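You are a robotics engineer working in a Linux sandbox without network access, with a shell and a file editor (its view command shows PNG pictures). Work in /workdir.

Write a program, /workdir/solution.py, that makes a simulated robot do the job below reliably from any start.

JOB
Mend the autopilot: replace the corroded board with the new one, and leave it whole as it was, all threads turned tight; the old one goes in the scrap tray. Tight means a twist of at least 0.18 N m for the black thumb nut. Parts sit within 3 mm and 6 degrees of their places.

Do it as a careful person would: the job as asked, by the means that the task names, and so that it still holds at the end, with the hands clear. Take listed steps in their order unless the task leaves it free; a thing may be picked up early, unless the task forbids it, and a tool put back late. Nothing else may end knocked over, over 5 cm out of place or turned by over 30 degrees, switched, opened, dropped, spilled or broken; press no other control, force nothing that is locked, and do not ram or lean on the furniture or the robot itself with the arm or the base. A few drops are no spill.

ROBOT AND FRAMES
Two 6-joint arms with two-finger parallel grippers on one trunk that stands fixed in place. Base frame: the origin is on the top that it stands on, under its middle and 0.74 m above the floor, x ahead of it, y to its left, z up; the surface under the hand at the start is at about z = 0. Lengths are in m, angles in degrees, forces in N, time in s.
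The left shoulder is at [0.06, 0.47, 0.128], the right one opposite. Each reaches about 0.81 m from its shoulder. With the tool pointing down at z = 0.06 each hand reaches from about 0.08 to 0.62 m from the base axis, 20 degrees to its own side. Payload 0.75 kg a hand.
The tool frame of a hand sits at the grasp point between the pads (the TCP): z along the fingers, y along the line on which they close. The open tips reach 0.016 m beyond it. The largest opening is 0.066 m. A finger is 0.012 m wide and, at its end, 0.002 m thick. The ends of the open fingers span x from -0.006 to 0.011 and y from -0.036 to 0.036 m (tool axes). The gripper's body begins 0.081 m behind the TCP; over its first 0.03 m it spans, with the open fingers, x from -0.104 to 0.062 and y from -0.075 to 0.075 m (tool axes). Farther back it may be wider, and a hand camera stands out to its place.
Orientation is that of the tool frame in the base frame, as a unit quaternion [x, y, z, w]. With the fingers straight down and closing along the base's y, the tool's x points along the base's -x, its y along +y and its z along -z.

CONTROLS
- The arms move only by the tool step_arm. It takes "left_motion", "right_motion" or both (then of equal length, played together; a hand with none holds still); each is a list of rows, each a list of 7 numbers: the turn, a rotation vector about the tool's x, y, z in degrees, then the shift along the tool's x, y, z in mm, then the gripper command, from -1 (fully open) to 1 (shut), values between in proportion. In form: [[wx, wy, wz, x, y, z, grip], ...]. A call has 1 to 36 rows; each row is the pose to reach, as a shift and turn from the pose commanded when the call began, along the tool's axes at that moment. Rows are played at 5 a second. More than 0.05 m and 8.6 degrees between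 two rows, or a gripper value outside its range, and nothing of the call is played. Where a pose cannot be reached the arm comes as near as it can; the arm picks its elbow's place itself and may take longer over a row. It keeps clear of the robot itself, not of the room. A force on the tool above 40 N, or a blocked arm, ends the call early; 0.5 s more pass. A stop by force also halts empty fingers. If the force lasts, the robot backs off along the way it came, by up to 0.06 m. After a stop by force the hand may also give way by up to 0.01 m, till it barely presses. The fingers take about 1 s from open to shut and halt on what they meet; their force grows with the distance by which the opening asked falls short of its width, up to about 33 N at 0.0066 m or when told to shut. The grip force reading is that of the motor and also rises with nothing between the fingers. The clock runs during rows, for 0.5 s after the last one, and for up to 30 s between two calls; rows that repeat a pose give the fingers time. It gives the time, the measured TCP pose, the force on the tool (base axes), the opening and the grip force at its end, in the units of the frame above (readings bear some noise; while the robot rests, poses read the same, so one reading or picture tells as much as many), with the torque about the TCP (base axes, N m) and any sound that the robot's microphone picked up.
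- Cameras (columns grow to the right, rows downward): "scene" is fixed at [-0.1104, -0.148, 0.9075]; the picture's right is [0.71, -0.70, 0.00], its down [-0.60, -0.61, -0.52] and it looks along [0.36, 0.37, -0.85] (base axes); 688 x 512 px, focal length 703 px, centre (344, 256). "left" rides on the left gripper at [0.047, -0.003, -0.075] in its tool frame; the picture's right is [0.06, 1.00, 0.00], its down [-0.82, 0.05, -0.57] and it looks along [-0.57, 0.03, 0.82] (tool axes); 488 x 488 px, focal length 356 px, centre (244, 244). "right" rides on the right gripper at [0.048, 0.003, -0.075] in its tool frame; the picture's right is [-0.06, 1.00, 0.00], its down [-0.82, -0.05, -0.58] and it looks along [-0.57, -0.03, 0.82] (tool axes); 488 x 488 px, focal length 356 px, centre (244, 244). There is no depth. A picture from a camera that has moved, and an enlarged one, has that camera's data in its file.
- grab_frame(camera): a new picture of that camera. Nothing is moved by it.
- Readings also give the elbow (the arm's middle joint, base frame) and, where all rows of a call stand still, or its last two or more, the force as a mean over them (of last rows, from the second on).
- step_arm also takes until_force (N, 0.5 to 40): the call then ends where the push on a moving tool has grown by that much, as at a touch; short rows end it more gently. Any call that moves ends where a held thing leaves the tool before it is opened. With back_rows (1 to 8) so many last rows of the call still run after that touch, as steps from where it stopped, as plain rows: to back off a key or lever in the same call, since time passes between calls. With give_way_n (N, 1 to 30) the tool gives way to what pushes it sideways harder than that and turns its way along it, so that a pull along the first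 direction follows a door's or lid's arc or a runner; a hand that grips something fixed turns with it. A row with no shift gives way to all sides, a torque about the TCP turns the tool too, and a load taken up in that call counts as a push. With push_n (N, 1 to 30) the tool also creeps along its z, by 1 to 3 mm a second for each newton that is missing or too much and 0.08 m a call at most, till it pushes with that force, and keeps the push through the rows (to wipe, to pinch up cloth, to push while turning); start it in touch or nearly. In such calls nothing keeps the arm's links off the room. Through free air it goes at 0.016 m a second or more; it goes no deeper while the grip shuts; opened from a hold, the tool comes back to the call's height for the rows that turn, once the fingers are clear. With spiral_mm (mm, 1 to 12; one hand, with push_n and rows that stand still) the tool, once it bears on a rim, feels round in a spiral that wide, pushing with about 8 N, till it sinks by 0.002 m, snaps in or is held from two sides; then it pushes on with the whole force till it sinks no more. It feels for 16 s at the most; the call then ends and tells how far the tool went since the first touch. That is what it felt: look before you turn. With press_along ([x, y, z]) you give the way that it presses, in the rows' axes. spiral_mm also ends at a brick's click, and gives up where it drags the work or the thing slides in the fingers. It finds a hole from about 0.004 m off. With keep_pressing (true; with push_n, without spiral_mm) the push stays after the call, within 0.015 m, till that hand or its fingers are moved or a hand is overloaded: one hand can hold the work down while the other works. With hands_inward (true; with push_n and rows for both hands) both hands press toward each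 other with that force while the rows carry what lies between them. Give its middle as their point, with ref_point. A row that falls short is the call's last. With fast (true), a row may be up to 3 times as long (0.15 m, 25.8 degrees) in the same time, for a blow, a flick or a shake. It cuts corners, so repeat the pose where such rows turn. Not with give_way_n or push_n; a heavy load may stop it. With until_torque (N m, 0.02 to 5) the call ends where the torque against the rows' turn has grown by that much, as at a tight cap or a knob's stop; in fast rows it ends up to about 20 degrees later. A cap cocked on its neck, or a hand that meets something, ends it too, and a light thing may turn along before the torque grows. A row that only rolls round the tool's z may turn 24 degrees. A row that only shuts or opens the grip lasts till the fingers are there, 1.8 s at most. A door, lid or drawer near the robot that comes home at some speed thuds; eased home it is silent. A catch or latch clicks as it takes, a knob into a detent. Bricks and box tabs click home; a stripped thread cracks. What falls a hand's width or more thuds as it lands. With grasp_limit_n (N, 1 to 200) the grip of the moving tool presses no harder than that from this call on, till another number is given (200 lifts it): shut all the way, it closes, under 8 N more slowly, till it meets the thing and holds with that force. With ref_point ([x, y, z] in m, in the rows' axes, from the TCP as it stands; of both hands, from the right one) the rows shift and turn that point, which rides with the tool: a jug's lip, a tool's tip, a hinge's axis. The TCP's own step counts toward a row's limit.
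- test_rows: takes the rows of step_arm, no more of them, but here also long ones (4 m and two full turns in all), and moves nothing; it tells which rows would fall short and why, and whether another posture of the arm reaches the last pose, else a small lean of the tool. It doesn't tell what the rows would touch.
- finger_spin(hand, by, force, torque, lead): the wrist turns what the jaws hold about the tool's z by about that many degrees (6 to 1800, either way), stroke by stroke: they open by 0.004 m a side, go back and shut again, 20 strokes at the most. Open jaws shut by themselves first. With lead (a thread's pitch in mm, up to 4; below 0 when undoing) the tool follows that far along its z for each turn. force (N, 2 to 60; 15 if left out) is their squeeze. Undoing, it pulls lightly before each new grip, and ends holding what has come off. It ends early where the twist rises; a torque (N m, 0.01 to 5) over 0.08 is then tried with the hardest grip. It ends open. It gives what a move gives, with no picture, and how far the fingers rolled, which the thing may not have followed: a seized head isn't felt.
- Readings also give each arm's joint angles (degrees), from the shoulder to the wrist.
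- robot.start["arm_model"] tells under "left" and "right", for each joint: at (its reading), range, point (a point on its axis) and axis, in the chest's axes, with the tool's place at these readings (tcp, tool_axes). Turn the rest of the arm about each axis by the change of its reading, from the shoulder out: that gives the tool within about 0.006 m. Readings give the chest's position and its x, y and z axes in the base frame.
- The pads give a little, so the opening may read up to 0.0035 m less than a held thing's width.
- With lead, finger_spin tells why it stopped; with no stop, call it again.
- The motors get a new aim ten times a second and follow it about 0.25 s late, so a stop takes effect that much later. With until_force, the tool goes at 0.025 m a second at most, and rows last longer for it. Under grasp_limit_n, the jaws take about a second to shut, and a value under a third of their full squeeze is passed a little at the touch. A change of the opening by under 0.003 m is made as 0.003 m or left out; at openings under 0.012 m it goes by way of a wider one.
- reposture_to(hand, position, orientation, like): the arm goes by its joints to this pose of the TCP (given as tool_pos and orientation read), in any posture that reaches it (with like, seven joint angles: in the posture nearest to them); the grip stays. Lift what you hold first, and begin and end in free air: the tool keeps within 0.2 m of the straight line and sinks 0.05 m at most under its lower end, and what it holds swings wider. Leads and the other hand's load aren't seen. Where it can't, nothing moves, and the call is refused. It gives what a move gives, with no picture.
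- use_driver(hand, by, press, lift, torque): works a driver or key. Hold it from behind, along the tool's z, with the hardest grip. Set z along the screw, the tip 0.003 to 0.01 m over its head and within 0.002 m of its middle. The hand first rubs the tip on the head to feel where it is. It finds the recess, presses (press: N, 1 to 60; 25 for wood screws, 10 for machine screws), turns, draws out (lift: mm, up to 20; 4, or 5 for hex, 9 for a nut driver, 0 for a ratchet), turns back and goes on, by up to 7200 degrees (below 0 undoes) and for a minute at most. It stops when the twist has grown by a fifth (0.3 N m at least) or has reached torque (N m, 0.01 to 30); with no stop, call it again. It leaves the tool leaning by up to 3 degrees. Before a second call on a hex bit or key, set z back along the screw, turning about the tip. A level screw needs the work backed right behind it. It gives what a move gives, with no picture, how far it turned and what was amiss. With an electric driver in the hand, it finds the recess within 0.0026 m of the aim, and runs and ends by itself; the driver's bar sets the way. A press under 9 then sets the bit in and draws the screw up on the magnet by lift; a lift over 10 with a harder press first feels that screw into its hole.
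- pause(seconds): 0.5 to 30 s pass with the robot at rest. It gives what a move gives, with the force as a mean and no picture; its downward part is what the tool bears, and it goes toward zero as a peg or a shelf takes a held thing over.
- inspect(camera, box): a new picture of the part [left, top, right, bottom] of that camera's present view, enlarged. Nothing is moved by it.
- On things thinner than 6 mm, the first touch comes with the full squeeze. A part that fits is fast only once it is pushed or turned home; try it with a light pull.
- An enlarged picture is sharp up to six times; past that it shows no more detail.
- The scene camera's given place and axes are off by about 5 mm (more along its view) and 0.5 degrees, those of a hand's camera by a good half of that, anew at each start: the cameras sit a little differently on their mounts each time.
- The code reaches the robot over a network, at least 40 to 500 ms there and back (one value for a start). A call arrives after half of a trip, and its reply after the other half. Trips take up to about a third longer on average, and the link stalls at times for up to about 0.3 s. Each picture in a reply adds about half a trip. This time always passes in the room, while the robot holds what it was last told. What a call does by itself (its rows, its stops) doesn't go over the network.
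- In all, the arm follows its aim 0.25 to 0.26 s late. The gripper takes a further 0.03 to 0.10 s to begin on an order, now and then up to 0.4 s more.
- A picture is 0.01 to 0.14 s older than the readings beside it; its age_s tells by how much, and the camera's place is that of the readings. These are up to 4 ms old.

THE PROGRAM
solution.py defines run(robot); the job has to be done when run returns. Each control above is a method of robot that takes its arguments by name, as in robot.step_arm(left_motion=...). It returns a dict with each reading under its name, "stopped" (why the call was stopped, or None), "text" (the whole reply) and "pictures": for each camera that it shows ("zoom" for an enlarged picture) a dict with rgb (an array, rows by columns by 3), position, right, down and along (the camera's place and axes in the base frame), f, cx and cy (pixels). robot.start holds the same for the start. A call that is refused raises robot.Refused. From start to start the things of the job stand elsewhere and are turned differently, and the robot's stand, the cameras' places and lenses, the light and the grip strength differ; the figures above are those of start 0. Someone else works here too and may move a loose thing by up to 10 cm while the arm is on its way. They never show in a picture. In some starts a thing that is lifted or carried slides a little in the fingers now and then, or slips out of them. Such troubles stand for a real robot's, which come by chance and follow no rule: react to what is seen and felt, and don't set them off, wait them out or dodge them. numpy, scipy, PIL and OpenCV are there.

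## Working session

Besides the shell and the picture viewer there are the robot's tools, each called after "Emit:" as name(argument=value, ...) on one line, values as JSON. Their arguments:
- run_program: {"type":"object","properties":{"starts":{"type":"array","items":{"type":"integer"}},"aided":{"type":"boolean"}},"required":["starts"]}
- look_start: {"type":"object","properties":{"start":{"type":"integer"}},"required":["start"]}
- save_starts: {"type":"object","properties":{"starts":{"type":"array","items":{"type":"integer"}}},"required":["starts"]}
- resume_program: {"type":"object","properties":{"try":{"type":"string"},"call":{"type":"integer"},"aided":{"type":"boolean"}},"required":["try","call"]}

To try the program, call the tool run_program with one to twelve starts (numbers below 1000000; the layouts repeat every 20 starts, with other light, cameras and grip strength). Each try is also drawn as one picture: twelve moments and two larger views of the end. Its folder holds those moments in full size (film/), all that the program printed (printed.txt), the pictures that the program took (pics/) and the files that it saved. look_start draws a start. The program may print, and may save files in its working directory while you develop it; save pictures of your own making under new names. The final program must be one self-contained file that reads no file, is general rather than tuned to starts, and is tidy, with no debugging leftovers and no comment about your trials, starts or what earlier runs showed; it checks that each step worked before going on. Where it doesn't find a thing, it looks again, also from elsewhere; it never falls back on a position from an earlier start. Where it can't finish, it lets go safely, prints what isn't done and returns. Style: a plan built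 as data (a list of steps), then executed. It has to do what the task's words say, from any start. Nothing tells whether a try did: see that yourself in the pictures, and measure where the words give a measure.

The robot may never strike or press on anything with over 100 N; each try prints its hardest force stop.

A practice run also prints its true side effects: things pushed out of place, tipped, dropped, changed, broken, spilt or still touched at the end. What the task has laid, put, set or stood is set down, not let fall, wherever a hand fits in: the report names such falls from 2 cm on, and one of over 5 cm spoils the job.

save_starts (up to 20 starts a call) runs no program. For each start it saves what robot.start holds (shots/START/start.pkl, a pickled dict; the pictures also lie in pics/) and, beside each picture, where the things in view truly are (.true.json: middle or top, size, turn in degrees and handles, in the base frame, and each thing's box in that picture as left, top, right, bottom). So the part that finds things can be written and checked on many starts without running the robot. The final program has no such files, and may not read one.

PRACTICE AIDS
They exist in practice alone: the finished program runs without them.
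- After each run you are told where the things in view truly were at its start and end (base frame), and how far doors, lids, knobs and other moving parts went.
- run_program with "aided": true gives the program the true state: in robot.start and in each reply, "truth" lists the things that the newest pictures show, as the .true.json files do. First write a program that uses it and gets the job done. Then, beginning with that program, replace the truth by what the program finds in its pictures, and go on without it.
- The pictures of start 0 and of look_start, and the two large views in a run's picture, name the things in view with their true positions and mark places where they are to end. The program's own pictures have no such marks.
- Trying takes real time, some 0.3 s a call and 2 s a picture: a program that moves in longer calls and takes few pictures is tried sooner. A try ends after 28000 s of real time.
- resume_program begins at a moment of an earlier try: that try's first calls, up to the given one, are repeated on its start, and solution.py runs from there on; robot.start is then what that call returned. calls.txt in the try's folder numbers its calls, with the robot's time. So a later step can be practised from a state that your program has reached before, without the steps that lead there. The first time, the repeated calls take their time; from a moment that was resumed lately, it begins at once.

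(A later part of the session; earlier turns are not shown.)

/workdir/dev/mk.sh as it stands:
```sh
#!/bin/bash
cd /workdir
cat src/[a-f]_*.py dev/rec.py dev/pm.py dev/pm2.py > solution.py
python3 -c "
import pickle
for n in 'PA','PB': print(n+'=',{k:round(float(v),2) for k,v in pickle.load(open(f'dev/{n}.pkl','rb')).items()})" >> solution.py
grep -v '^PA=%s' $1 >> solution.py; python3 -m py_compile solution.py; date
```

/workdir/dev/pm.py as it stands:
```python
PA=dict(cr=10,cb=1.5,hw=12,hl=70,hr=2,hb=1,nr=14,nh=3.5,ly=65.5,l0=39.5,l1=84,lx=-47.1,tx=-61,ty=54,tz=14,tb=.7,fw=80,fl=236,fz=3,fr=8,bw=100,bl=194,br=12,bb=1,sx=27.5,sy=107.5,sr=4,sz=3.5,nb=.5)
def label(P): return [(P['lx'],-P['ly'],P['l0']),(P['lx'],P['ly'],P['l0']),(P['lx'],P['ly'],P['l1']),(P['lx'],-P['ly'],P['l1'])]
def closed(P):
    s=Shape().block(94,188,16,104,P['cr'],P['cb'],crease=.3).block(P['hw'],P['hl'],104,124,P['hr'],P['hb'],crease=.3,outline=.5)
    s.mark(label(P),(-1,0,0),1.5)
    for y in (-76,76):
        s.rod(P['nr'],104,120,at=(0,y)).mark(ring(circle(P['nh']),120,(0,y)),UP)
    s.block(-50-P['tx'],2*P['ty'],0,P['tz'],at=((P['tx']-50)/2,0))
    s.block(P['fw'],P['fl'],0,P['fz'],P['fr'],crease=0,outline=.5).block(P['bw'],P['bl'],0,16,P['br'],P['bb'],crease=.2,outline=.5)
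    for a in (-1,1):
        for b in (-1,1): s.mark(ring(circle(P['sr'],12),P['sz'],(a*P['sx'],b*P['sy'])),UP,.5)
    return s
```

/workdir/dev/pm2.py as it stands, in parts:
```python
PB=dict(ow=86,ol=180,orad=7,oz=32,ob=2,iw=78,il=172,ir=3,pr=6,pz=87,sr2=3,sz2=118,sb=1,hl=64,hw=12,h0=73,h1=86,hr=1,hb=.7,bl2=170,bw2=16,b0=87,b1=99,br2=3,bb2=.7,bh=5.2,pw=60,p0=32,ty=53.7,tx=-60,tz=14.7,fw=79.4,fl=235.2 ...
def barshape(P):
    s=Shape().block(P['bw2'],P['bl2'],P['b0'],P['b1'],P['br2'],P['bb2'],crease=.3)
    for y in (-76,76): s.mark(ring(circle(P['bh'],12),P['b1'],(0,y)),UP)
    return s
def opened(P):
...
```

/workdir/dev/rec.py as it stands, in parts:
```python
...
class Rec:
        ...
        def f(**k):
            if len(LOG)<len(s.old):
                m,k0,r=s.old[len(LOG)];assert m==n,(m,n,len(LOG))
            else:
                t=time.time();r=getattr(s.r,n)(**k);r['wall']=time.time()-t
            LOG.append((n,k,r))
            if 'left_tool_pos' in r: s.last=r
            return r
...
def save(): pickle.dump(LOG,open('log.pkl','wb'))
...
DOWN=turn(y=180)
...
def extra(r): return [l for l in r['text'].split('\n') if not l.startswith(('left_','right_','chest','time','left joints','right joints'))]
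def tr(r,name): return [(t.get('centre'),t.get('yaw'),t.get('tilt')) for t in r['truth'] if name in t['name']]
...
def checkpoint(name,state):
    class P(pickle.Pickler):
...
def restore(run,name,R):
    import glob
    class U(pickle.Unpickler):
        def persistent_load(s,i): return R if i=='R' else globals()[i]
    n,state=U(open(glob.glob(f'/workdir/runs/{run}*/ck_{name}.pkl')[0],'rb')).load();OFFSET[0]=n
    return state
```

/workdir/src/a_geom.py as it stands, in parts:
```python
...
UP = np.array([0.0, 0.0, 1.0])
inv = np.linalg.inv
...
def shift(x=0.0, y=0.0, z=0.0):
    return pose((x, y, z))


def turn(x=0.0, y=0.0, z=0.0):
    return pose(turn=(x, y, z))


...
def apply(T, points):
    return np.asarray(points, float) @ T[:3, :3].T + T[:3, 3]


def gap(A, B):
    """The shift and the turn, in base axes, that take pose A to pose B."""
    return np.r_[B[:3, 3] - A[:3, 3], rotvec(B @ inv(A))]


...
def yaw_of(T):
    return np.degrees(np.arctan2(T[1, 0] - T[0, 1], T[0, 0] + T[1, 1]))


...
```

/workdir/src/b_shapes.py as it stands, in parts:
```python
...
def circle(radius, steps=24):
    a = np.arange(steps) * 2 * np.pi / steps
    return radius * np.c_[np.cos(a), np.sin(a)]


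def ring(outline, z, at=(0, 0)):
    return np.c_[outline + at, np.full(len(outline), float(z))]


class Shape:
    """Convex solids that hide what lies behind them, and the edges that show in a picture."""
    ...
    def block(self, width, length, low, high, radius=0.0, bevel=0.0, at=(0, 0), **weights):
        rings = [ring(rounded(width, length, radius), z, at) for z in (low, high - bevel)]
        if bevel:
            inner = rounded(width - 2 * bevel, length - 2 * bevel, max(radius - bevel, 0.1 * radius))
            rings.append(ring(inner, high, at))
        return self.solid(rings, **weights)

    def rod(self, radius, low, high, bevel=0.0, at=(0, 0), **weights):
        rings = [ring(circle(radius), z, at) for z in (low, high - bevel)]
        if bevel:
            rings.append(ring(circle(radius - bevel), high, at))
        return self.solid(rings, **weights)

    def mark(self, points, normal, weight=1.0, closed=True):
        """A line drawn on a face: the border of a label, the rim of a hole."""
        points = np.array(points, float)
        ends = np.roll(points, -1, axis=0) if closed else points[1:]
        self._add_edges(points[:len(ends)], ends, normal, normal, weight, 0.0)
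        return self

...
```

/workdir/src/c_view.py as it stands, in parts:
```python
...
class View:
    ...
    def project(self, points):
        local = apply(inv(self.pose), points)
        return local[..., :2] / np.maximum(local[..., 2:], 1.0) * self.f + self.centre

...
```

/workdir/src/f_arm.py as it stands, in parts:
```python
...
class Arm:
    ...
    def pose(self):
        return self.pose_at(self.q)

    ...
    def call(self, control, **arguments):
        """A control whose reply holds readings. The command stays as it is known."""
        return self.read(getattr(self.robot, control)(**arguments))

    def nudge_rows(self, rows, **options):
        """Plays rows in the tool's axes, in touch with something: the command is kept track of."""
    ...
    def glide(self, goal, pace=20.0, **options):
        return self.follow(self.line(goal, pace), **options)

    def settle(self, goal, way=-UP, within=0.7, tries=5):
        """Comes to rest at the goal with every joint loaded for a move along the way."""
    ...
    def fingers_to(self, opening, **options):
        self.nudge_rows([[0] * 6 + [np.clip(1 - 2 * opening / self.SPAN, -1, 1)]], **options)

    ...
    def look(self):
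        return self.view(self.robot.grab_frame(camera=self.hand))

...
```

View /tmp/m.png

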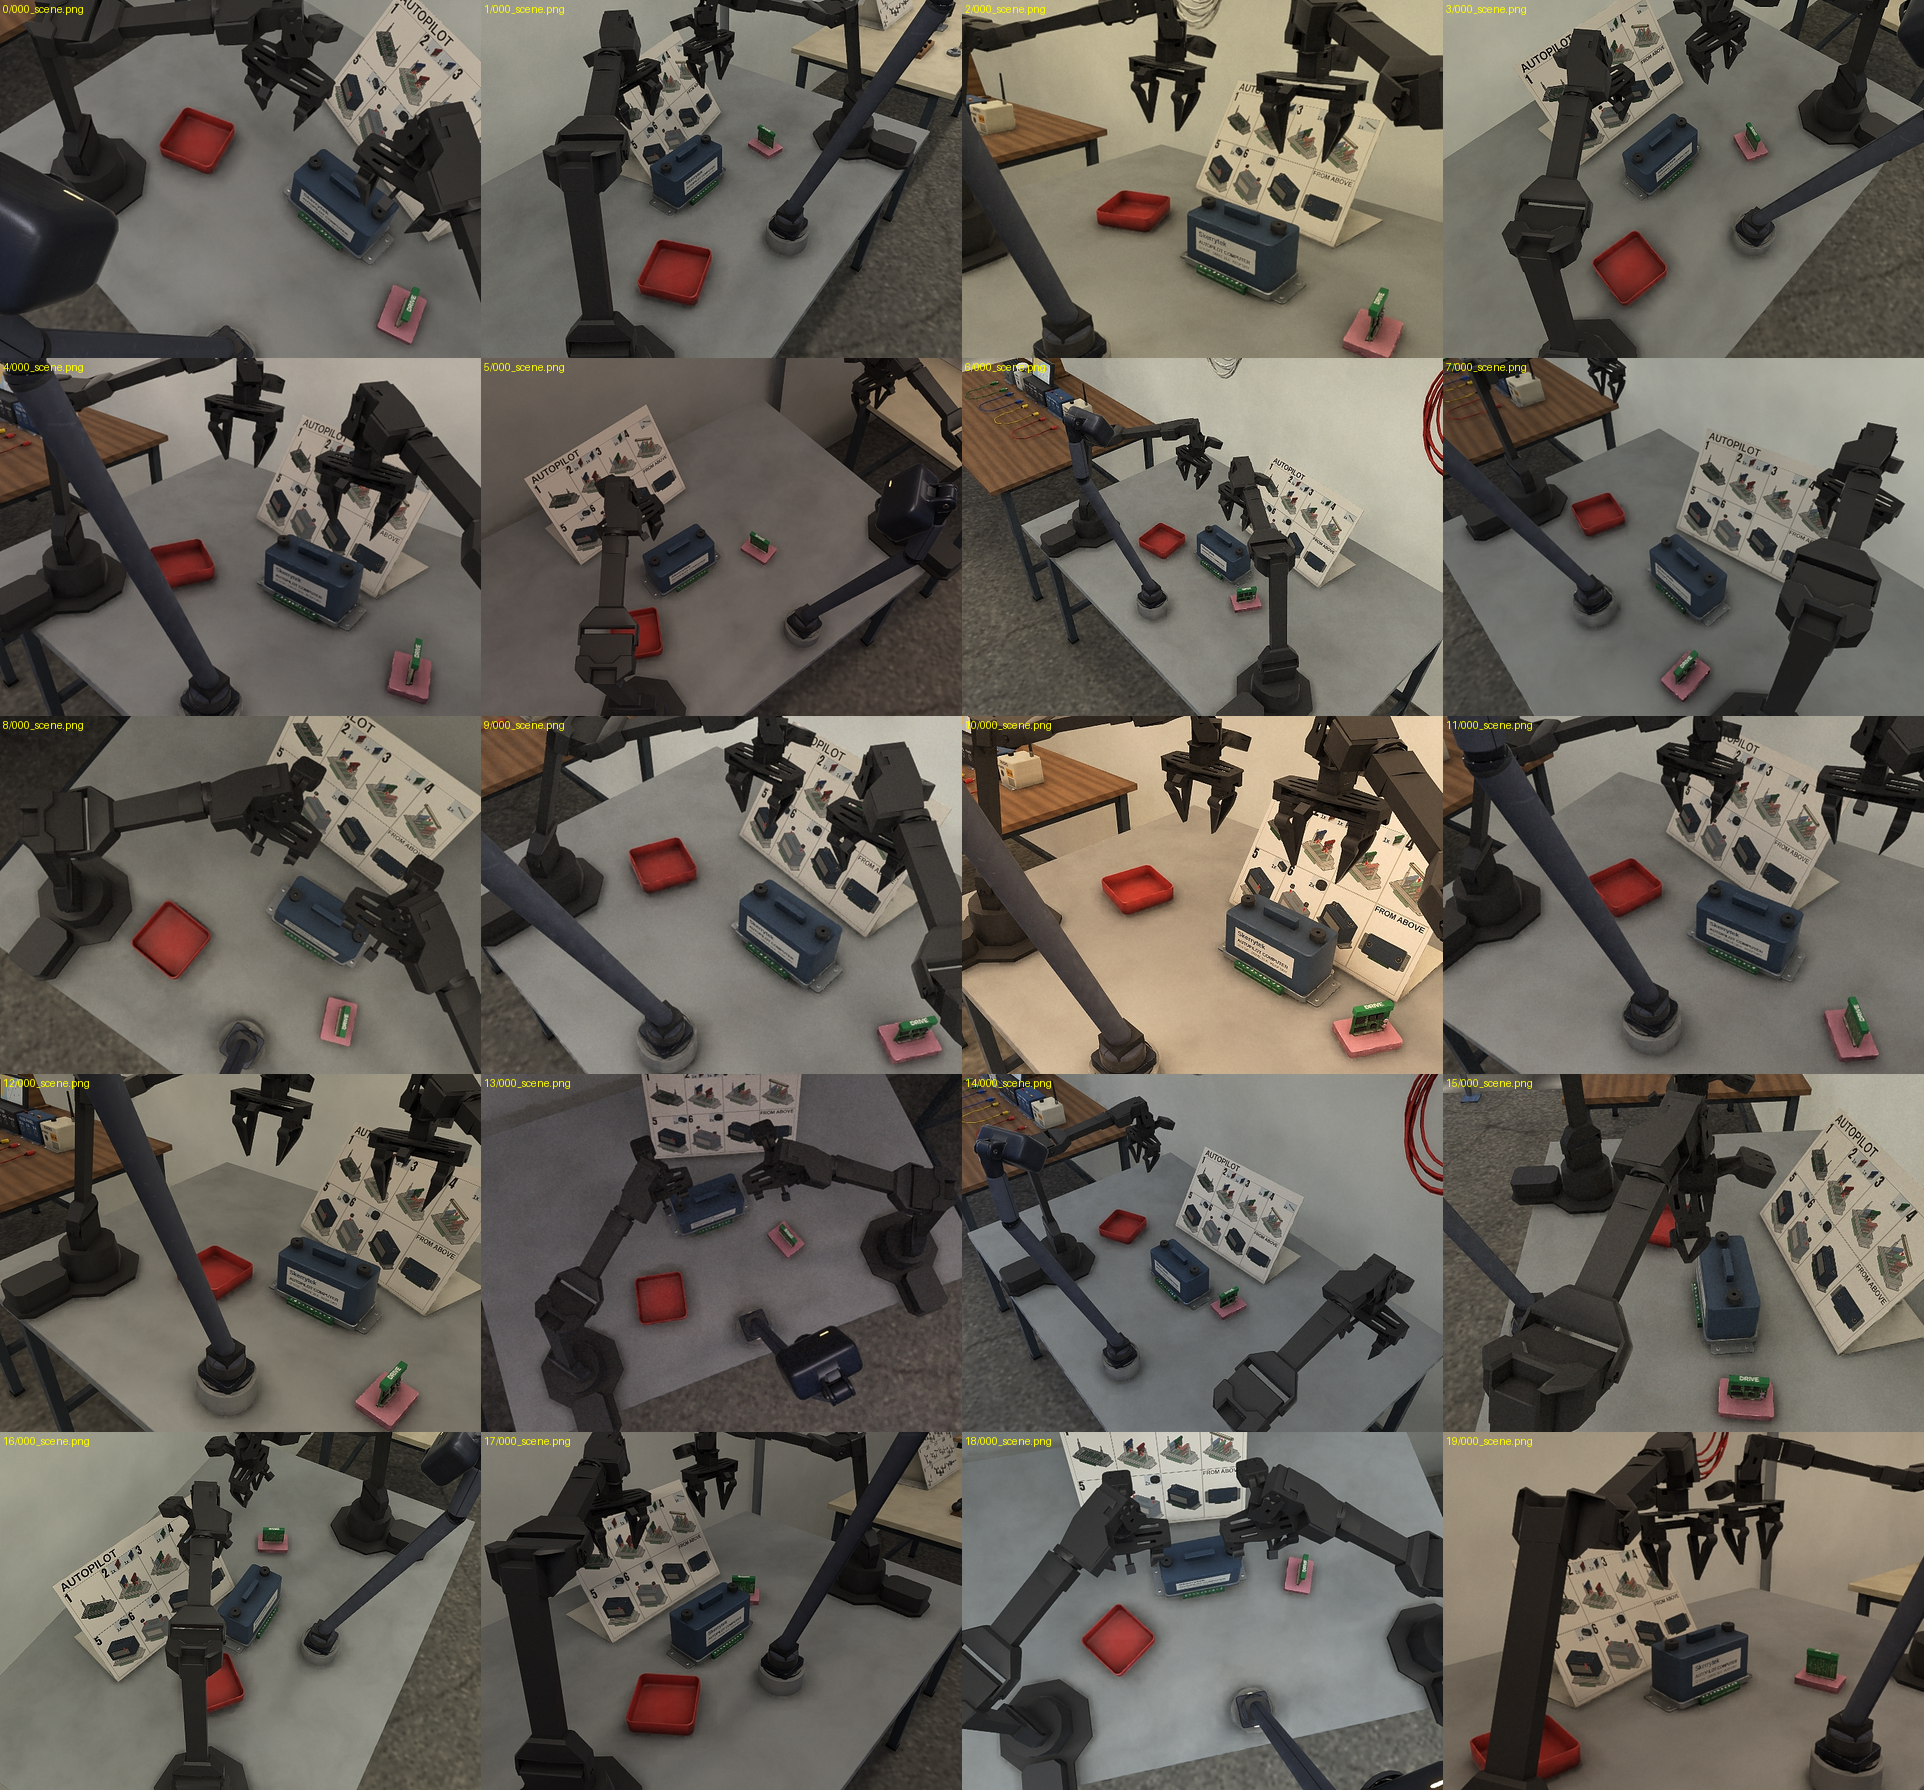

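```bash
cd /workdir; cat >> dev/pm2.py <<'EOF'
def boardshape():
    s=Shape().block(64,12,54.6,66,1,.6,crease=.3).block(64,1.6,12,54.6,crease=0,outline=.5)
    return s
def standshape():
    s=Shape().block(90,64,0,15,4,.7,crease=.3)
    return s.block(64,12,59.6,71,1,.6,crease=.3).block(64,1.6,17,59.6,crease=0,outline=.5)
def roll_rows(a0,a1,z,g,step=23.5):
    n=int(np.ceil(abs(a1-a0)/step));return [[0,0,a0+(a1-a0)*(i+1)/n,0,0,z,g] for i in range(n)]
EOF
cat > dev/e9.py <<'EOF'
PB.update(pz=86.7,b1=98.7)
def run(robot):
    R=Rec(robot);A=restore('012','oldgone',R);T=shift(310,0,0);S=opened(PB)
    a,b=A['left'],A['right']
    def zoom(x,pt,half):
        v=x.look();u=v.project(np.array(pt,float));u=np.clip(u,half,487-half)
        R.inspect(camera=x.hand,box=[int(u[0]-half),int(u[1]-half),int(u[0]+half),int(u[1]+half)])
    def sight(x,S=S,T=T,scene=()):
        p=x.pose;f=x.sight([x.look()],S,T,scene);print('sight',round(f.support,2),round(f.count),gap(p,x.pose))
    def st(x,name): print(' ',x.reply['time'],x.pose[:3,3],x.force,x.reply[x.hand+'_torque'],round(x.opening,1),tr(x.reply,name),extra(x.reply))
    def down(x,d,n=2): return [[0,0,0,*(x.pose[:3,:3].T@-UP*d*(i+1)/n)] for i in range(n)]
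    try:
        N=shift(175,-212,0)@turn(z=-25);G=N@shift(0,0,73)@turn(y=-10)@DOWN
        sight(b,standshape(),N);b.glide(shift(z=15)@G,8);sight(b,standshape(),N);b.glide(G,8);b.settle(G);H=inv(b.pose)@N@shift(z=5)
        b.fingers_to(0);st(b,'new');zoom(b,apply(N,(-30,0,50)),80)
        b.glide(shift(z=60)@G,10);st(b,'new');st(b,'stand');zoom(b,apply(N,(-30,0,110)),80)
        G=T@shift(z=20)@inv(H)
        b.glide(shift(-130,0,45)@G);b.glide(shift(0,0,45)@G,12);sight(b);st(b,'new')
        b.glide(shift(z=20)@G,8);sight(b,scene=[(boardshape(),b.pose@H)]);print(b.settle(shift(z=16)@G));st(b,'new');zoom(b,(280,0,40),80)
        checkpoint('hover',(A,G))
        for i in range(14):
            b.nudge_rows(down(b,3));st(b,'new')
            if b.force[2]>28: break
        zoom(b,(280,0,40),80)
        b.nudge_rows(down(b,-15));st(b,'new')
        b.fingers_to(34);b.glide(shift(z=60)@G);sight(b);b.glide(shift(200,-250,200)@turn(z=90)@DOWN)
        checkpoint('plugged',A)
        # bar
        B=shift(423,169,0);G=B@shift(z=18.5)@turn(z=-90)@DOWN;BS=barshape({**PB,'b0':0,'b1':12})
        a.glide(shift(z=170)@G);a.fingers_to(40);a.glide(shift(0,40,90)@G);sight(a,BS,B);a.glide(shift(z=25)@G);sight(a,BS,B);a.glide(G,8);a.settle(G);H=inv(a.pose)@B
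        a.fingers_to(0);st(a,'bar');a.glide(shift(z=130)@G);a.look()
        G=T@shift(z=86.7)@inv(H)
        a.glide(shift(z=42)@G);sight(a,scene=[(BS,a.pose@H)]);print(a.settle(shift(z=32)@G));st(a,'bar');a.look()
        for i in range(9):
            a.nudge_rows(down(a,5));st(a,'bar')
            if a.force[2]>12: break
        a.nudge_rows(down(a,-5));a.fingers_to(40);a.glide(shift(z=60)@G);a.look();st(a,'bar')
        checkpoint('baron',A)
        C=shift(346,292,-16)@turn(z=-1);G=C@shift(0,0,126)@turn(x=-25)@turn(z=-90)@DOWN
        CS=Shape().block(94,188,16,104,PA['cr'],PA['cb'],crease=.3).block(PA['hw'],PA['hl'],104,124,PA['hr'],PA['hb'],crease=.3,outline=.5)
        a.glide(shift(0,0,90)@G@turn(y=25));sight(a,CS,C);a.glide(shift(z=25)@G);sight(a,CS,C);a.glide(G,8);a.settle(G);H=inv(a.pose)@C
        a.fingers_to(0);st(a,'cover');a.look();a.glide(shift(z=130)@G);a.look();st(a,'cover')
        G=T@inv(H);a.glide(shift(z=114)@G);st(a,'cover');R.grab_frame(camera='scene')
        a.glide(shift(z=40)@G,10);st(a,'cover');print(a.settle(shift(z=26)@G));st(a,'cover')
        checkpoint('coverhover',(A,G))
        for i in range(9):
            a.nudge_rows(down(a,5));st(a,'cover')
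            if a.force[2]>12: break
        a.nudge_rows(down(a,-5));a.fingers_to(40);a.glide(shift(z=60)@G);a.look();st(a,'cover')
        checkpoint('coveron',A)
    finally: save()
EOF
dev/mk.sh dev/e9.py
```

```text
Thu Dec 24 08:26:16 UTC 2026
```

Emit:
resume_program(try="012_start3", call=234, aided=true)

```text
start 3: the program ran to its end; ended at 752 s after 105 calls; force stops 0; side effects: none; picture: runs/013_start3/film.png
truly, at the start (base frame, m): autopilot cover middle [0.31, 0.0, 0.07], turned -90.0 degrees; new board middle [0.175, -0.212, 0.038], turned -115.0 degrees; black thumb nut middle [0.31, 0.076, 0.112], turned -90.0 degrees; black thumb nut middle [0.31, -0.076, 0.112], turned -90.0 degrees; scrap tray top [0.153, 0.261, 0.004], turned -97.0 degrees; board stand middle [0.175, -0.212, 0.008], turned -115.0 degrees; scrap tray middle [0.153, 0.261, 0.018], turned -97.0 degrees; leaflet middle [0.572, -0.051, 0.133], turned -89.0 degrees
truly, at the end (base frame, m): autopilot cover middle [0.311, -0.001, 0.07], turned -90.0 degrees; new board middle [0.31, 0.0, 0.053], turned -90.0 degrees; black thumb nut middle [0.199, 0.12, 0.008], turned 154.0 degrees; black thumb nut middle [0.199, -0.119, 0.008], turned -140.0 degrees; corroded board middle [0.155, 0.269, 0.037], turned -89.0 degrees; scrap tray top [0.153, 0.261, 0.004], turned -97.0 degrees; board stand middle [0.175, -0.213, 0.008], turned -115.0 degrees; leaflet middle [0.572, -0.051, 0.133], turned -89.0 degrees; scrap tray middle [0.153, 0.261, 0.018], turned -97.0 degrees
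[0.13, 0.0, -0.03] 14.8 [([0.31, -0.001, 0.109], -90.0, 0)] []
  692.1 [309.72   0.58 115.76] [ 2.3 -1.4  2.2] [0.12, 0.05, -0.03] 14.8 [([0.31, -0.001, 0.104], -90.0, 0)] []
  693.4 [309.93   0.39 111.74] [ 2.3 -2.1  2.3] [0.08, 0.06, -0.03] 14.8 [([0.31, -0.001, 0.1], -90.0, 0)] []
  694.7 [309.73   0.39 108.63] [0.2 1.4 3.9] [0.17, 0.08, 0.0] 14.8 [([0.31, -0.001, 0.097], -90.0, 0)] []
  696.0 [309.84   0.3  104.52] [0.7 1.4 7.8] [-0.14, 0.07, -0.01] 14.8 [([0.31, -0.001, 0.093], -90.0, 0)] []
  697.3 [309.85   0.29 104.12] [ 2.3 -1.6 13.1] [0.49, 0.17, 0.0] 14.8 [([0.31, -0.001, 0.093], -90.0, 0)] []
  702.4 [308.76   1.19 164.65] [-5.6  9.9 -4. ] [-0.06, -0.07, -0.04] 40.0 [([0.31, -0.001, 0.093], -90.0, 0)] []
CHECKPOINT baron call 313
sight 0.77 195 [ 0.05 -1.38  0.36 -0.06 -0.15 -0.5 ]
sight 0.7 248 [ 0.36 -0.55  0.59 -0.21 -0.14 -0.05]
  719.4 [345.68 291.66 110.54] [ 0.1 -0.5  5.9] [0.26, -0.18, -0.05] 13.6 [([0.345, 0.293, 0.054], -90.0, 0)] []
  723.2 [343.24 293.59 239.06] [-0.3 -1.1 -6.6] [-0.08, -0.09, -0.04] 13.6 [([0.344, 0.294, 0.183], -91.0, 0)] []
  729.7 [311.99  -0.34 238.84] [-4.3  8.3 -7.1] [-0.08, -0.03, -0.08] 13.6 [([0.313, 0.0, 0.182], -90.0, 1)] []
  733.9 [311.36  -2.25 169.94] [1.2 0.1 0.7] [0.12, 0.06, 0.03] 13.6 [([0.313, -0.002, 0.113], -90.0, 1)] []
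[ 0.55 -0.27 -0.01  0.05 -0.33  0.3 ]
  736.0 [309.14  -0.18 152.65] [ 1.3 -0.4  0. ] [0.1, 0.03, 0.01] 13.6 [([0.31, 0.001, 0.096], -90.0, 0)] []
CHECKPOINT coverhover call 327
  737.2 [309.37  -0.75 147.28] [-0.1 -0.2  0.5] [0.09, 0.03, 0.02] 13.6 [([0.31, 0.0, 0.091], -90.0, 0)] []
  738.5 [308.72  -0.43 142.62] [ 0.7 -1.2  1.5] [0.1, 0.07, 0.05] 13.6 [([0.309, 0.001, 0.086], -90.0, 0)] []
  739.8 [309.14  -1.1  138.04] [ 1.2 -0.9  0.1] [0.05, 0.07, 0.03] 13.6 [([0.31, 0.0, 0.082], -90.0, 0)] []
  741.1 [308.89  -0.78 132.48] [0.6 0.1 0.1] [0.14, 0.07, 0.03] 13.6 [([0.31, 0.0, 0.076], -90.0, 0)] []
  742.4 [308.64  -0.46 128.04] [ 1.5 -1.3 -0.4] [0.1, 0.07, 0.02] 13.6 [([0.309, 0.001, 0.072], -90.0, 0)] []
  743.7 [309.04  -1.76 126.54] [ 2.3 -1.7  6.9] [0.42, 0.16, 0.03] 13.6 [([0.309, -0.001, 0.07], -90.0, 0)] []
  745.0 [309.08  -1.75 126.58] [ 1.6  0.5 11.5] [0.5, 0.15, -0.03] 13.6 [([0.309, -0.001, 0.07], -90.0, 0)] []
  746.3 [309.    -1.77 126.53] [ 0.1  4.7 14.5] [0.53, 0.16, -0.01] 13.6 [([0.309, -0.001, 0.07], -90.0, 0)] []
  751.2 [308.3   -0.67 191.5 ] [-1.1  0.7 -3.6] [-0.07, -0.04, -0.08] 39.7 [([0.311, -0.001, 0.07], -90.0, 0)] []
CHECKPOINT coveron call 339
```

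```bash
cd /workdir; cut -c1-220 runs/013_start3/printed.txt
```

```text
sight 0.77 236 [ 1.14 -1.08 -0.7   0.25 -0.09 -0.09]
sight 0.77 260 [ 0.07 -0.28 -0.17 -0.11  0.01  0.  ]
  584.6 [ 174.43 -213.66   71.34] [-0.1  0.8  2.2] [-0.05, 0.09, 0.07] 11.0 [([0.175, -0.213, 0.038], -115.0, 1)] []
  589.0 [ 173.29 -213.71  137.66] [-0.1 -0.6 -3.6] [0.07, -0.08, -0.04] 11.0 [([0.173, -0.213, 0.104], -114.0, 1)] []
  589.0 [ 173.29 -213.71  137.66] [-0.1 -0.6 -3.6] [0.07, -0.08, -0.04] 11.0 [([0.175, -0.213, 0.008], -115.0, 0)] []
sight 0.63 502 [-0.1   0.07  0.01 -0.08 -0.17 -0.01]
  599.2 [308.55  -2.64 132.11] [-4.9 -9.7 -3.1] [0.08, -0.08, -0.06] 11.0 [([0.308, -0.002, 0.099], -90.0, 1)] []
sight 0.61 343 [ 0.02 -0.03 -0.38  0.   -0.11 -0.03]
[ 1.2   0.72  1.28  0.4   0.05 -0.14]
  614.3 [307.96  -2.81 100.99] [-1.1 -3.2  0.5] [-0.1, 0.0, 0.04] 11.0 [([0.307, -0.003, 0.068], -90.0, 1)] []
CHECKPOINT hover call 261
  616.7 [308.78  -2.01  99.71] [ 0.5 -0.1  1.5] [-0.1, 0.02, 0.05] 11.0 [([0.308, -0.002, 0.067], -90.0, 1)] []
  618.0 [308.58  -2.01  97.29] [-0.1  1.3  2.8] [-0.08, 0.0, 0.08] 11.0 [([0.308, -0.002, 0.064], -90.0, 1)] []
  619.2 [308.99  -2.01  95.08] [0.6 2.1 2.9] [-0.11, 0.04, 0.06] 11.0 [([0.309, -0.002, 0.062], -90.0, 1)] []
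  620.5 [310.11  -1.42  92.48] [2.3 4.2 3.4] [0.04, -0.03, 0.1] 11.0 [([0.31, -0.001, 0.059], -90.0, 1)] []
  621.9 [310.32  -1.12  89.96] [1.5 2.1 3.1] [-0.04, -0.04, 0.11] 11.0 [([0.31, -0.001, 0.057], -90.0, 1)] []
  623.1 [310.22  -1.42  87.34] [2.3 5.9 8. ] [-0.03, 0.07, 0.08] 11.0 [([0.31, -0.001, 0.054], -90.0, 1)] []
  624.4 [310.23  -1.52  87.25] [2.2 6.2 9.9] [-0.11, 0.16, 0.05] 11.0 [([0.31, -0.001, 0.054], -90.0, 1)] []
  625.7 [310.54  -0.92  87.18] [ 1.6  5.2 12.1] [-0.13, 0.2, 0.08] 11.0 [([0.31, 0.0, 0.054], -90.0, 1)] []
  626.9 [310.54  -0.91  87.1 ] [ 1.9  4.6 14.8] [-0.19, 0.21, 0.08] 11.0 [([0.31, 0.0, 0.054], -90.0, 1)] []
  628.2 [310.54  -0.71  87.21] [ 0.7  2.4 16.1] [-0.18, 0.2, 0.09] 11.0 [([0.31, 0.0, 0.054], -90.0, 1)] []
  629.5 [310.65  -0.51  87.14] [ 0.2  3.2 18.1] [-0.2, 0.22, 0.08] 11.0 [([0.31, 0.0, 0.054], -90.0, 0)] []
  630.8 [310.45   0.09  87.27] [-0.5  1.8 19.7] [-0.24, 0.3, 0.1] 11.0 [([0.311, 0.0, 0.054], -90.0, 0)] []
  632.1 [310.45   0.3   86.79] [-1.6  0.8 19.6] [-0.08, 0.06, 0.04] 11.0 [([0.31, 0.001, 0.054], -90.0, 1)] ['heard: snap']
  633.4 [310.36  -0.1   85.88] [-2.9 -0.8 25. ] [-0.22, 0.27, 0.05] 11.0 [([0.31, 0.0, 0.053], -90.0, 1)] []
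  635.8 [310.23  -0.51  85.8 ] [-2.4 -4.9  7.4] [0.21, -0.15, 0.1] 11.0 [([0.31, 0.0, 0.053], -90.0, 0)] []
sight 0.71 564 [-0.2  -0.18  0.14 -0.07  0.04  0.11]
CHECKPOINT plugged call 282
sight 0.83 188 [ 1.33 -0.82  0.94 -0.13 -0.23 -0.06]
sight 0.75 244 [ 0.93  0.15  0.01 -0.02 -0.08 -0.04]
  668.5 [422.76 169.84  16.97] [-0.5  1.6  4.4] [-0.09, -0.01, -0.07] 14.8 [([0.422, 0.169, 0.006], -90.0, 0)] []
sight 0.77 323 [-0.12  0.07  0.4  -0.01  0.29 -0.06]
[-0.62  0.11  0.37  0.03 -0.14  0.22]
  686.4 [310.77   0.53 135.5 ] [ 1.1 -1.1  1.6] [0.06, 0.02, -0.05] 14.8 [([0.311, -0.001, 0.124], -90.0, 0)] []
  688.2 [310.88  -0.47 132.3 ] [ 1.5 -1.3  2.2] [0.11, 0.02, -0.09] 14.8 [([0.311, -0.002, 0.121], -90.0, 1)] []
  689.5 [310.2    0.86 125.68] [ 1.4 -2.5  2.4] [0.15, -0.03, -0.02] 14.8 [([0.31, -0.001, 0.114], -90.0, 0)] []
  690.8 [310.01   0.57 121.17] [ 1.7 -2.   2.8] [0.13, 0.0, -0.03] 14.8 [([0.31, -0.001, 0.109], -90.0, 0)] []
  692.1 [309.72   0.58 115.76] [ 2.3 -1.4  2.2] [0.12, 0.05, -0.03] 14.8 [([0.31, -0.001, 0.104], -90.0, 0)] []
  693.4 [309.93   0.39 111.74] [ 2.3 -2.1  2.3] [0.08, 0.06, -0.03] 14.8 [([0.31, -0.001, 0.1], -90.0, 0)] []
  694.7 [309.73   0.39 108.63] [0.2 1.4 3.9] [0.17, 0.08, 0.0] 14.8 [([0.31, -0.001, 0.097], -90.0, 0)] []
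  696.0 [309.84   0.3  104.52] [0.7 1.4 7.8] [-0.14, 0.07, -0.01] 14.8 [([0.31, -0.001, 0.093], -90.0, 0)] []
  697.3 [309.85   0.29 104.12] [ 2.3 -1.6 13.1] [0.49, 0.17, 0.0] 14.8 [([0.31, -0.001, 0.093], -90.0, 0)] []
  702.4 [308.76   1.19 164.65] [-5.6  9.9 -4. ] [-0.06, -0.07, -0.04] 40.0 [([0.31, -0.001, 0.093], -90.0, 0)] []
CHECKPOINT baron call 313
sight 0.77 195 [ 0.05 -1.38  0.36 -0.06 -0.15 -0.5 ]
sight 0.7 248 [ 0.36 -0.55  0.59 -0.21 -0.14 -0.05]
  719.4 [345.68 291.66 110.54] [ 0.1 -0.5  5.9] [0.26, -0.18, -0.05] 13.6 [([0.345, 0.293, 0.054], -90.0, 0)] []
  723.2 [343.24 293.59 239.06] [-0.3 -1.1 -6.6] [-0.08, -0.09, -0.04] 13.6 [([0.344, 0.294, 0.183], -91.0, 0)] []
  729.7 [311.99  -0.34 238.84] [-4.3  8.3 -7.1] [-0.08, -0.03, -0.08] 13.6 [([0.313, 0.0, 0.182], -90.0, 1)] []
  733.9 [311.36  -2.25 169.94] [1.2 0.1 0.7] [0.12, 0.06, 0.03] 13.6 [([0.313, -0.002, 0.113], -90.0, 1)] []
[ 0.55 -0.27 -0.01  0.05 -0.33  0.3 ]
  736.0 [309.14  -0.18 152.65] [ 1.3 -0.4  0. ] [0.1, 0.03, 0.01] 13.6 [([0.31, 0.001, 0.096], -90.0, 0)] []
CHECKPOINT coverhover call 327
  737.2 [309.37  -0.75 147.28] [-0.1 -0.2  0.5] [0.09, 0.03, 0.02] 13.6 [([0.31, 0.0, 0.091], -90.0, 0)] []
  738.5 [308.72  -0.43 142.62] [ 0.7 -1.2  1.5] [0.1, 0.07, 0.05] 13.6 [([0.309, 0.001, 0.086], -90.0, 0)] []
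  739.8 [309.14  -1.1  138.04] [ 1.2 -0.9  0.1] [0.05, 0.07, 0.03] 13.6 [([0.31, 0.0, 0.082], -90.0, 0)] []
  741.1 [308.89  -0.78 132.48] [0.6 0.1 0.1] [0.14, 0.07, 0.03] 13.6 [([0.31, 0.0, 0.076], -90.0, 0)] []
  742.4 [308.64  -0.46 128.04] [ 1.5 -1.3 -0.4] [0.1, 0.07, 0.02] 13.6 [([0.309, 0.001, 0.072], -90.0, 0)] []
  743.7 [309.04  -1.76 126.54] [ 2.3 -1.7  6.9] [0.42, 0.16, 0.03] 13.6 [([0.309, -0.001, 0.07], -90.0, 0)] []
  745.0 [309.08  -1.75 126.58] [ 1.6  0.5 11.5] [0.5, 0.15, -0.03] 13.6 [([0.309, -0.001, 0.07], -90.0, 0)] []
  746.3 [309.    -1.77 126.53] [ 0.1  4.7 14.5] [0.53, 0.16, -0.01] 13.6 [([0.309, -0.001, 0.07], -90.0, 0)] []
  751.2 [308.3   -0.67 191.5 ] [-1.1  0.7 -3.6] [-0.07, -0.04, -0.08] 39.7 [([0.311, -0.001, 0.07], -90.0, 0)] []
CHECKPOINT coveron call 339
```

```bash
cd /workdir; cat >> dev/pm2.py <<'EOF'
def nutshape(): return Shape().rod(13.3,0,16).mark(ring(circle(3.3),16),UP)
def bareshape():
    s=Shape().block(94,188,16,104,PA['cr'],PA['cb'],crease=.3).block(PA['hw'],PA['hl'],104,124,PA['hr'],PA['hb'],crease=.3,outline=.5)
    s.mark(label(PA),(-1,0,0),1.5);P=PA
    for y in (-76,76): s.rod(3,104,113,1,at=(0,y))
    s.block(-50-P['tx'],2*P['ty'],0,P['tz'],at=((P['tx']-50)/2,0))
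    s.block(P['fw'],P['fl'],0,P['fz'],P['fr'],crease=0,outline=.5).block(P['bw'],P['bl'],0,16,P['br'],P['bb'],crease=.2,outline=.5)
    for a in (-1,1):
        for b in (-1,1): s.mark(ring(circle(P['sr'],12),P['sz'],(a*P['sx'],b*P['sy'])),UP,.5)
    return s
EOF
cat > dev/e10.py <<'EOF'
def run(robot):
    R=Rec(robot);A=restore('013','coveron',R);T=shift(310,0,0);S=bareshape()
    def zoom(x,pt,half):
        v=x.look();u=v.project(np.array(pt,float));u=np.clip(u,half,487-half)
        R.inspect(camera=x.hand,box=[int(u[0]-half),int(u[1]-half),int(u[0]+half),int(u[1]+half)])
    def sight(x,S=S,T=T,scene=()):
        p=x.pose;f=x.sight([x.look()],S,T,scene);print('sight',round(f.support,2),round(f.count),gap(p,x.pose))
    def st(x,name): print(' ',x.reply['time'],x.pose[:3,3],round(x.q[5]),x.force,x.reply[x.hand+'_torque'],round(x.opening,1),[t for t in tr(x.reply,name) if t[0][1]*s>0],extra(x.reply))
    def down(x,d,n=2): return [[0,0,0,*(x.pose[:3,:3].T@-UP*d*(i+1)/n)] for i in range(n)]
    try:
        for h,s in (('left',1),('right',-1)):
            a=A[h];sg=-s
            N=shift(199,119.5*s,0);G=N@shift(z=19)@turn(z=-90*s)@DOWN
            a.glide(shift(z=170)@G);a.fingers_to(44);a.glide(shift(z=25)@G);zoom(a,N[:3,3],70);a.glide(G,8);a.settle(G)
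            a.fingers_to(0);st(a,'nut');hz=a.pose[2,3];a.glide(shift(z=150)@G);zoom(a,a.pose[:3,3],100)
            G=T@shift(0,76*s,104+hz)@turn(z=-90*s)@DOWN
            a.glide(shift(z=45)@G);a.glide(shift(z=22)@G,8);sight(a,scene=[(nutshape(),a.pose@DOWN@shift(z=-hz))]);st(a,'nut')
            a.nudge_rows(roll_rows(0,(-160*sg-a.q[5])*sg,0,a.grip));G=G@turn(z=yaw_of(inv(G)@a.pose));st(a,'nut');a.look()
            print(a.settle(shift(z=13)@G));st(a,'nut')
            checkpoint('nuthover'+h,(A,G))
            for i in range(6):
                a.nudge_rows(down(a,3));st(a,'nut')
                if a.force[2]>7: break
            a.look()
            op=1-2*38/66;W=320
            for i in range(10):
                if i==0: rows=roll_rows(0,W,0,1)
                else:
                    a.nudge_rows([[0,0,0,0,0,0,1],[0,0,0,0,0,0,op]]+roll_rows(0,-W,0.8,op)+[[0,0,-W,0,0,.8,1]]);rows=roll_rows(0,W,0,1,23.5 if i<5 else 10)
                r=a.nudge_rows(rows,until_torque=0.25 if s>0 else 0.15);st(a,'nut')
                if r['stopped']: break
            checkpoint('nutstop'+h,(A,G))
            if s<0:
                r=a.call('finger_spin',hand=h,by=90,force=33,torque=0.25,lead=1);st(a,'nut')
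            a.fingers_to(40);a.glide(shift(z=40)@a.pose);a.nudge_rows(roll_rows(0,(-30-a.q[5])*sg,0,a.grip));a.look();st(a,'nut')
            a.glide(shift(250,350*s,230)@turn(z=-90*s)@DOWN)
    finally: save()
EOF
dev/mk.sh dev/e10.py
```

```text
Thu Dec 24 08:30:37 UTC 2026
```

Emit:
resume_program(try="013_start3", call=339, aided=true)

```text
start 3: the program ran to its end; ended at 1001 s after 82 calls; force stops 0; side effects: none; picture: runs/014_start3/film.png
truly, at the start (base frame, m): autopilot cover middle [0.31, 0.0, 0.07], turned -90.0 degrees; new board middle [0.175, -0.212, 0.038], turned -115.0 degrees; black thumb nut middle [0.31, 0.076, 0.112], turned -90.0 degrees; black thumb nut middle [0.31, -0.076, 0.112], turned -90.0 degrees; scrap tray top [0.153, 0.261, 0.004], turned -97.0 degrees; board stand middle [0.175, -0.212, 0.008], turned -115.0 degrees; scrap tray middle [0.153, 0.261, 0.018], turned -97.0 degrees; leaflet middle [0.572, -0.051, 0.133], turned -89.0 degrees
truly, at the end (base frame, m): autopilot cover middle [0.31, 0.0, 0.07], turned -90.0 degrees; black thumb nut middle [0.31, 0.076, 0.114], turned 123.0 degrees; black thumb nut middle [0.31, -0.076, 0.114], turned 109.0 degrees; corroded board middle [0.155, 0.269, 0.037], turned -89.0 degrees; scrap tray middle [0.153, 0.261, 0.018], turned -97.0 degrees; board stand middle [0.175, -0.213, 0.008], turned -115.0 degrees
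] -159 [-1.4 -0.2  0.9] [0.11, -0.24, 0.1] 26.7 [([0.31, 0.076, 0.116], 106.0, 0)] []
  834.2 [309.03  75.67 119.85] -160 [-1.7  0.6  1.3] [0.07, -0.21, 0.09] 26.4 [([0.31, 0.076, 0.115], 152.0, 0)] []
  844.2 [308.33  76.27 120.06] -159 [-0.6 -1.6  3.6] [0.07, -0.1, 0.17] 26.4 [([0.31, 0.076, 0.114], -170.0, 0)] []
  852.6 [310.68  76.43 119.85] 93 [ 0.1 -0.1  0.9] [0.07, 0.0, -0.13] 26.7 [([0.31, 0.076, 0.114], 123.0, 0)] ['stopped in row 8 (left hand): the torque grew by the amount asked; the commanded pose is now the measured one']
CHECKPOINT nutstopleft call 378
  858.0 [311.93  76.3  168.94] -29 [-0.7  1.4 -3.1] [-0.09, 0.02, 0.03] 39.7 [([0.31, 0.076, 0.114], 123.0, 0)] []
  881.4 [ 198.01 -119.88   17.65] -25 [1.9 0.8 4.2] [-0.09, 0.0, 0.03] 26.1 [([0.198, -0.119, 0.008], -139.0, 0)] []
sight 0.68 238 [-0.22  0.89 -0.   -0.01  0.   -0.08]
  891.6 [310.82 -73.85 143.54] -36 [0.1 1.6 2.9] [-0.13, 0.01, -0.07] 26.1 [([0.311, -0.074, 0.134], -139.0, 1)] []
  894.6 [312.39 -74.53 141.55] -159 [ 0.  -0.5  0.7] [-0.02, -0.06, -0.03] 26.1 [([0.312, -0.075, 0.132], -16.0, 1)] []
[-0.41  0.39  0.57  0.03 -0.18  0.02]
  903.5 [310.41 -76.39 134.07] -159 [-1.8 -1.3  0.7] [0.08, -0.06, -0.04] 26.1 [([0.31, -0.077, 0.125], -16.0, 1)] []
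CHECKPOINT nuthoverright call 404
  904.8 [310.91 -75.59 132.89] -159 [ 0.7 -0.1  2.6] [-0.1, -0.02, -0.04] 26.1 [([0.311, -0.076, 0.123], -16.0, 1)] []
  906.1 [310.73 -75.97 129.88] -159 [-0.5  1.9  2.3] [-0.07, -0.01, -0.01] 26.1 [([0.31, -0.076, 0.12], -16.0, 1)] []
  907.4 [310.33 -75.66 127.56] -159 [1.6 2.3 7.7] [-0.15, -0.01, 0.01] 26.1 [([0.31, -0.076, 0.118], -15.0, 0)] []
  913.4 [310.22 -75.3  126.7 ] 160 [-0.5  1.4  3.6] [-0.03, -0.18, 0.08] 26.1 [([0.31, -0.076, 0.117], 27.0, 0)] []
  923.0 [310.22 -76.09 122.63] 160 [0.6 1.9 2.7] [0.0, -0.3, 0.09] 26.7 [([0.31, -0.076, 0.116], 68.0, 0)] []
  933.1 [310.13 -76.49 120.81] 160 [0.2 2.5 2.6] [0.04, -0.19, 0.1] 26.7 [([0.31, -0.076, 0.115], 109.0, 0)] []
  943.4 [310.37 -76.34 119.61] 112 [0.7 1.1 1.2] [-0.06, 0.02, -0.13] 26.1 [([0.31, -0.076, 0.115], -162.0, 0)] ['stopped in row 13 (right hand): the torque grew by the amount asked; the commanded pose is now the measured one']
CHECKPOINT nutstopright call 415
  988.3 [310.09 -76.34 122.13] 141 [-2.9 -3.7 -1. ] [-0.08, 0.02, 0.1] 61.2 [([0.31, -0.076, 0.114], 109.0, 0)] ['fingers rolled: 90.0', 'strokes: 4']
  994.1 [311.74 -72.02 170.44] -29 [2.9 4.9 0.2] [-0.11, 0.0, -0.08] 40.3 [([0.31, -0.076, 0.114], 109.0, 0)] []
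```

```bash
cd /workdir; cut -c1-330 runs/014_start3/printed.txt | head -40
```

```text
  774.0 [199.28 120.2   19.11] -19 [0.1 0.3 5.3] [0.03, 0.03, -0.04] 26.4 [([0.199, 0.12, 0.008], 154.0, 0)] []
sight 0.63 225 [-0.52  0.6   0.13  0.07  0.11  0.04]
  784.3 [310.12  75.99 148.13] -30 [ 0.3 -1.6  1.6] [0.04, 0.04, 0.03] 26.1 [([0.311, 0.072, 0.139], 154.0, 1)] []
  788.1 [310.64  76.05 145.4 ] 159 [-0.1  0.6  0.8] [0.05, -0.01, -0.1] 26.1 [([0.311, 0.08, 0.136], -16.0, 1)] []
[-0.43 -0.45  2.2  -0.22 -0.16 -0.44]
  798.6 [310.43  76.45 133.91] 160 [ 1.  -2.9  2. ] [0.06, -0.01, 0.01] 26.1 [([0.31, 0.08, 0.124], -16.0, 1)] []
CHECKPOINT nuthoverleft call 363
  799.9 [310.33  76.85 131.62] 160 [ 1.  -2.2  2.8] [0.09, 0.0, 0.03] 26.1 [([0.31, 0.081, 0.122], -16.0, 1)] []
  801.2 [311.02  76.15 130.71] 160 [ 0.8 -3.   6.1] [0.1, 0.02, 0.0] 26.1 [([0.311, 0.08, 0.121], -16.0, 1)] []
  802.4 [311.02  76.04 130.63] 160 [ 1.2 -2.2 10.3] [0.14, 0.07, -0.01] 26.1 [([0.311, 0.08, 0.121], -16.0, 0)] []
  806.9 [312.12  73.35 127.45] -160 [ 2.9 -5.1  2.8] [0.18, -0.01, 0.07] 26.1 [([0.31, 0.076, 0.118], 25.0, 0)] []
  815.9 [308.63  76.18 123.45] -159 [-2.7  0.7  2. ] [0.07, -0.12, 0.09] 26.1 [([0.31, 0.076, 0.117], 65.0, 0)] []
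  824.6 [308.03  76.48 121.55] -159 [-1.4 -0.2  0.9] [0.11, -0.24, 0.1] 26.7 [([0.31, 0.076, 0.116], 106.0, 0)] []
  834.2 [309.03  75.67 119.85] -160 [-1.7  0.6  1.3] [0.07, -0.21, 0.09] 26.4 [([0.31, 0.076, 0.115], 152.0, 0)] []
  844.2 [308.33  76.27 120.06] -159 [-0.6 -1.6  3.6] [0.07, -0.1, 0.17] 26.4 [([0.31, 0.076, 0.114], -170.0, 0)] []
  852.6 [310.68  76.43 119.85] 93 [ 0.1 -0.1  0.9] [0.07, 0.0, -0.13] 26.7 [([0.31, 0.076, 0.114], 123.0, 0)] ['stopped in row 8 (left hand): the torque grew by the amount asked; the commanded pose is now the measured one']
CHECKPOINT nutstopleft call 378
  858.0 [311.93  76.3  168.94] -29 [-0.7  1.4 -3.1] [-0.09, 0.02, 0.03] 39.7 [([0.31, 0.076, 0.114], 123.0, 0)] []
  881.4 [ 198.01 -119.88   17.65] -25 [1.9 0.8 4.2] [-0.09, 0.0, 0.03] 26.1 [([0.198, -0.119, 0.008], -139.0, 0)] []
sight 0.68 238 [-0.22  0.89 -0.   -0.01  0.   -0.08]
  891.6 [310.82 -73.85 143.54] -36 [0.1 1.6 2.9] [-0.13, 0.01, -0.07] 26.1 [([0.311, -0.074, 0.134], -139.0, 1)] []
  894.6 [312.39 -74.53 141.55] -159 [ 0.  -0.5  0.7] [-0.02, -0.06, -0.03] 26.1 [([0.312, -0.075, 0.132], -16.0, 1)] []
[-0.41  0.39  0.57  0.03 -0.18  0.02]
  903.5 [310.41 -76.39 134.07] -159 [-1.8 -1.3  0.7] [0.08, -0.06, -0.04] 26.1 [([0.31, -0.077, 0.125], -16.0, 1)] []
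CHECKPOINT nuthoverright call 404
  904.8 [310.91 -75.59 132.89] -159 [ 0.7 -0.1  2.6] [-0.1, -0.02, -0.04] 26.1 [([0.311, -0.076, 0.123], -16.0, 1)] []
  906.1 [310.73 -75.97 129.88] -159 [-0.5  1.9  2.3] [-0.07, -0.01, -0.01] 26.1 [([0.31, -0.076, 0.12], -16.0, 1)] []
  907.4 [310.33 -75.66 127.56] -159 [1.6 2.3 7.7] [-0.15, -0.01, 0.01] 26.1 [([0.31, -0.076, 0.118], -15.0, 0)] []
  913.4 [310.22 -75.3  126.7 ] 160 [-0.5  1.4  3.6] [-0.03, -0.18, 0.08] 26.1 [([0.31, -0.076, 0.117], 27.0, 0)] []
  923.0 [310.22 -76.09 122.63] 160 [0.6 1.9 2.7] [0.0, -0.3, 0.09] 26.7 [([0.31, -0.076, 0.116], 68.0, 0)] []
  933.1 [310.13 -76.49 120.81] 160 [0.2 2.5 2.6] [0.04, -0.19, 0.1] 26.7 [([0.31, -0.076, 0.115], 109.0, 0)] []
  943.4 [310.37 -76.34 119.61] 112 [0.7 1.1 1.2] [-0.06, 0.02, -0.13] 26.1 [([0.31, -0.076, 0.115], -162.0, 0)] ['stopped in row 13 (right hand): the torque grew by the amount asked; the commanded pose is now the measured one']
CHECKPOINT nutstopright call 415
  988.3 [310.09 -76.34 122.13] 141 [-2.9 -3.7 -1. ] [-0.08, 0.02, 0.1] 61.2 [([0.31, -0.076, 0.114], 109.0, 0)] ['fingers rolled: 90.0', 'strokes: 4']
  994.1 [311.74 -72.02 170.44] -29 [2.9 4.9 0.2] [-0.11, 0.0, -0.08] 40.3 [([0.31, -0.076, 0.114], 109.0, 0)] []
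```

```bash
cd /workdir; cat > dev/e11.py <<'EOF'
def run(robot):
    R=Rec(robot);A,G=restore('014','nutstopleft',R);T=shift(310,0,0);S=bareshape();s=1;sg=-1;a=A['left']
    def st(x,name='nut'): print(' ',x.reply['time'],x.pose[:3,3],round(x.q[5],1),x.force,x.reply[x.hand+'_torque'],round(x.opening,1),[t for t in tr(x.reply,name) if t[0][1]*s>0],extra(x.reply))
    def regrip():
        a.fingers_to(38);a.nudge_rows(roll_rows(0,(-160*sg-a.q[5])*sg,0,a.grip))
        G=T@shift(0,76,124)@DOWN;G=G@turn(z=yaw_of(inv(G)@a.pose));a.glide(shift(z=5)@G);a.glide(G);a.fingers_to(0);st(a)
    try:
        for i in range(4):
            regrip();checkpoint(f'k{i}',A)
            r=a.nudge_rows(roll_rows(0,320,0,1,23.5),until_torque=0.1);st(a)
            if r['stopped']: break
        regrip();checkpoint('touch',A)
        for i in range(24):
            r=a.nudge_rows(roll_rows(0,5,0,1));st(a)
            if abs(r['left_torque'][2])>0.6: break
        a.fingers_to(38);st(a)
    finally: save()
EOF
dev/mk.sh dev/e11.py
```

```text
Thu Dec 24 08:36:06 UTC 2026
```

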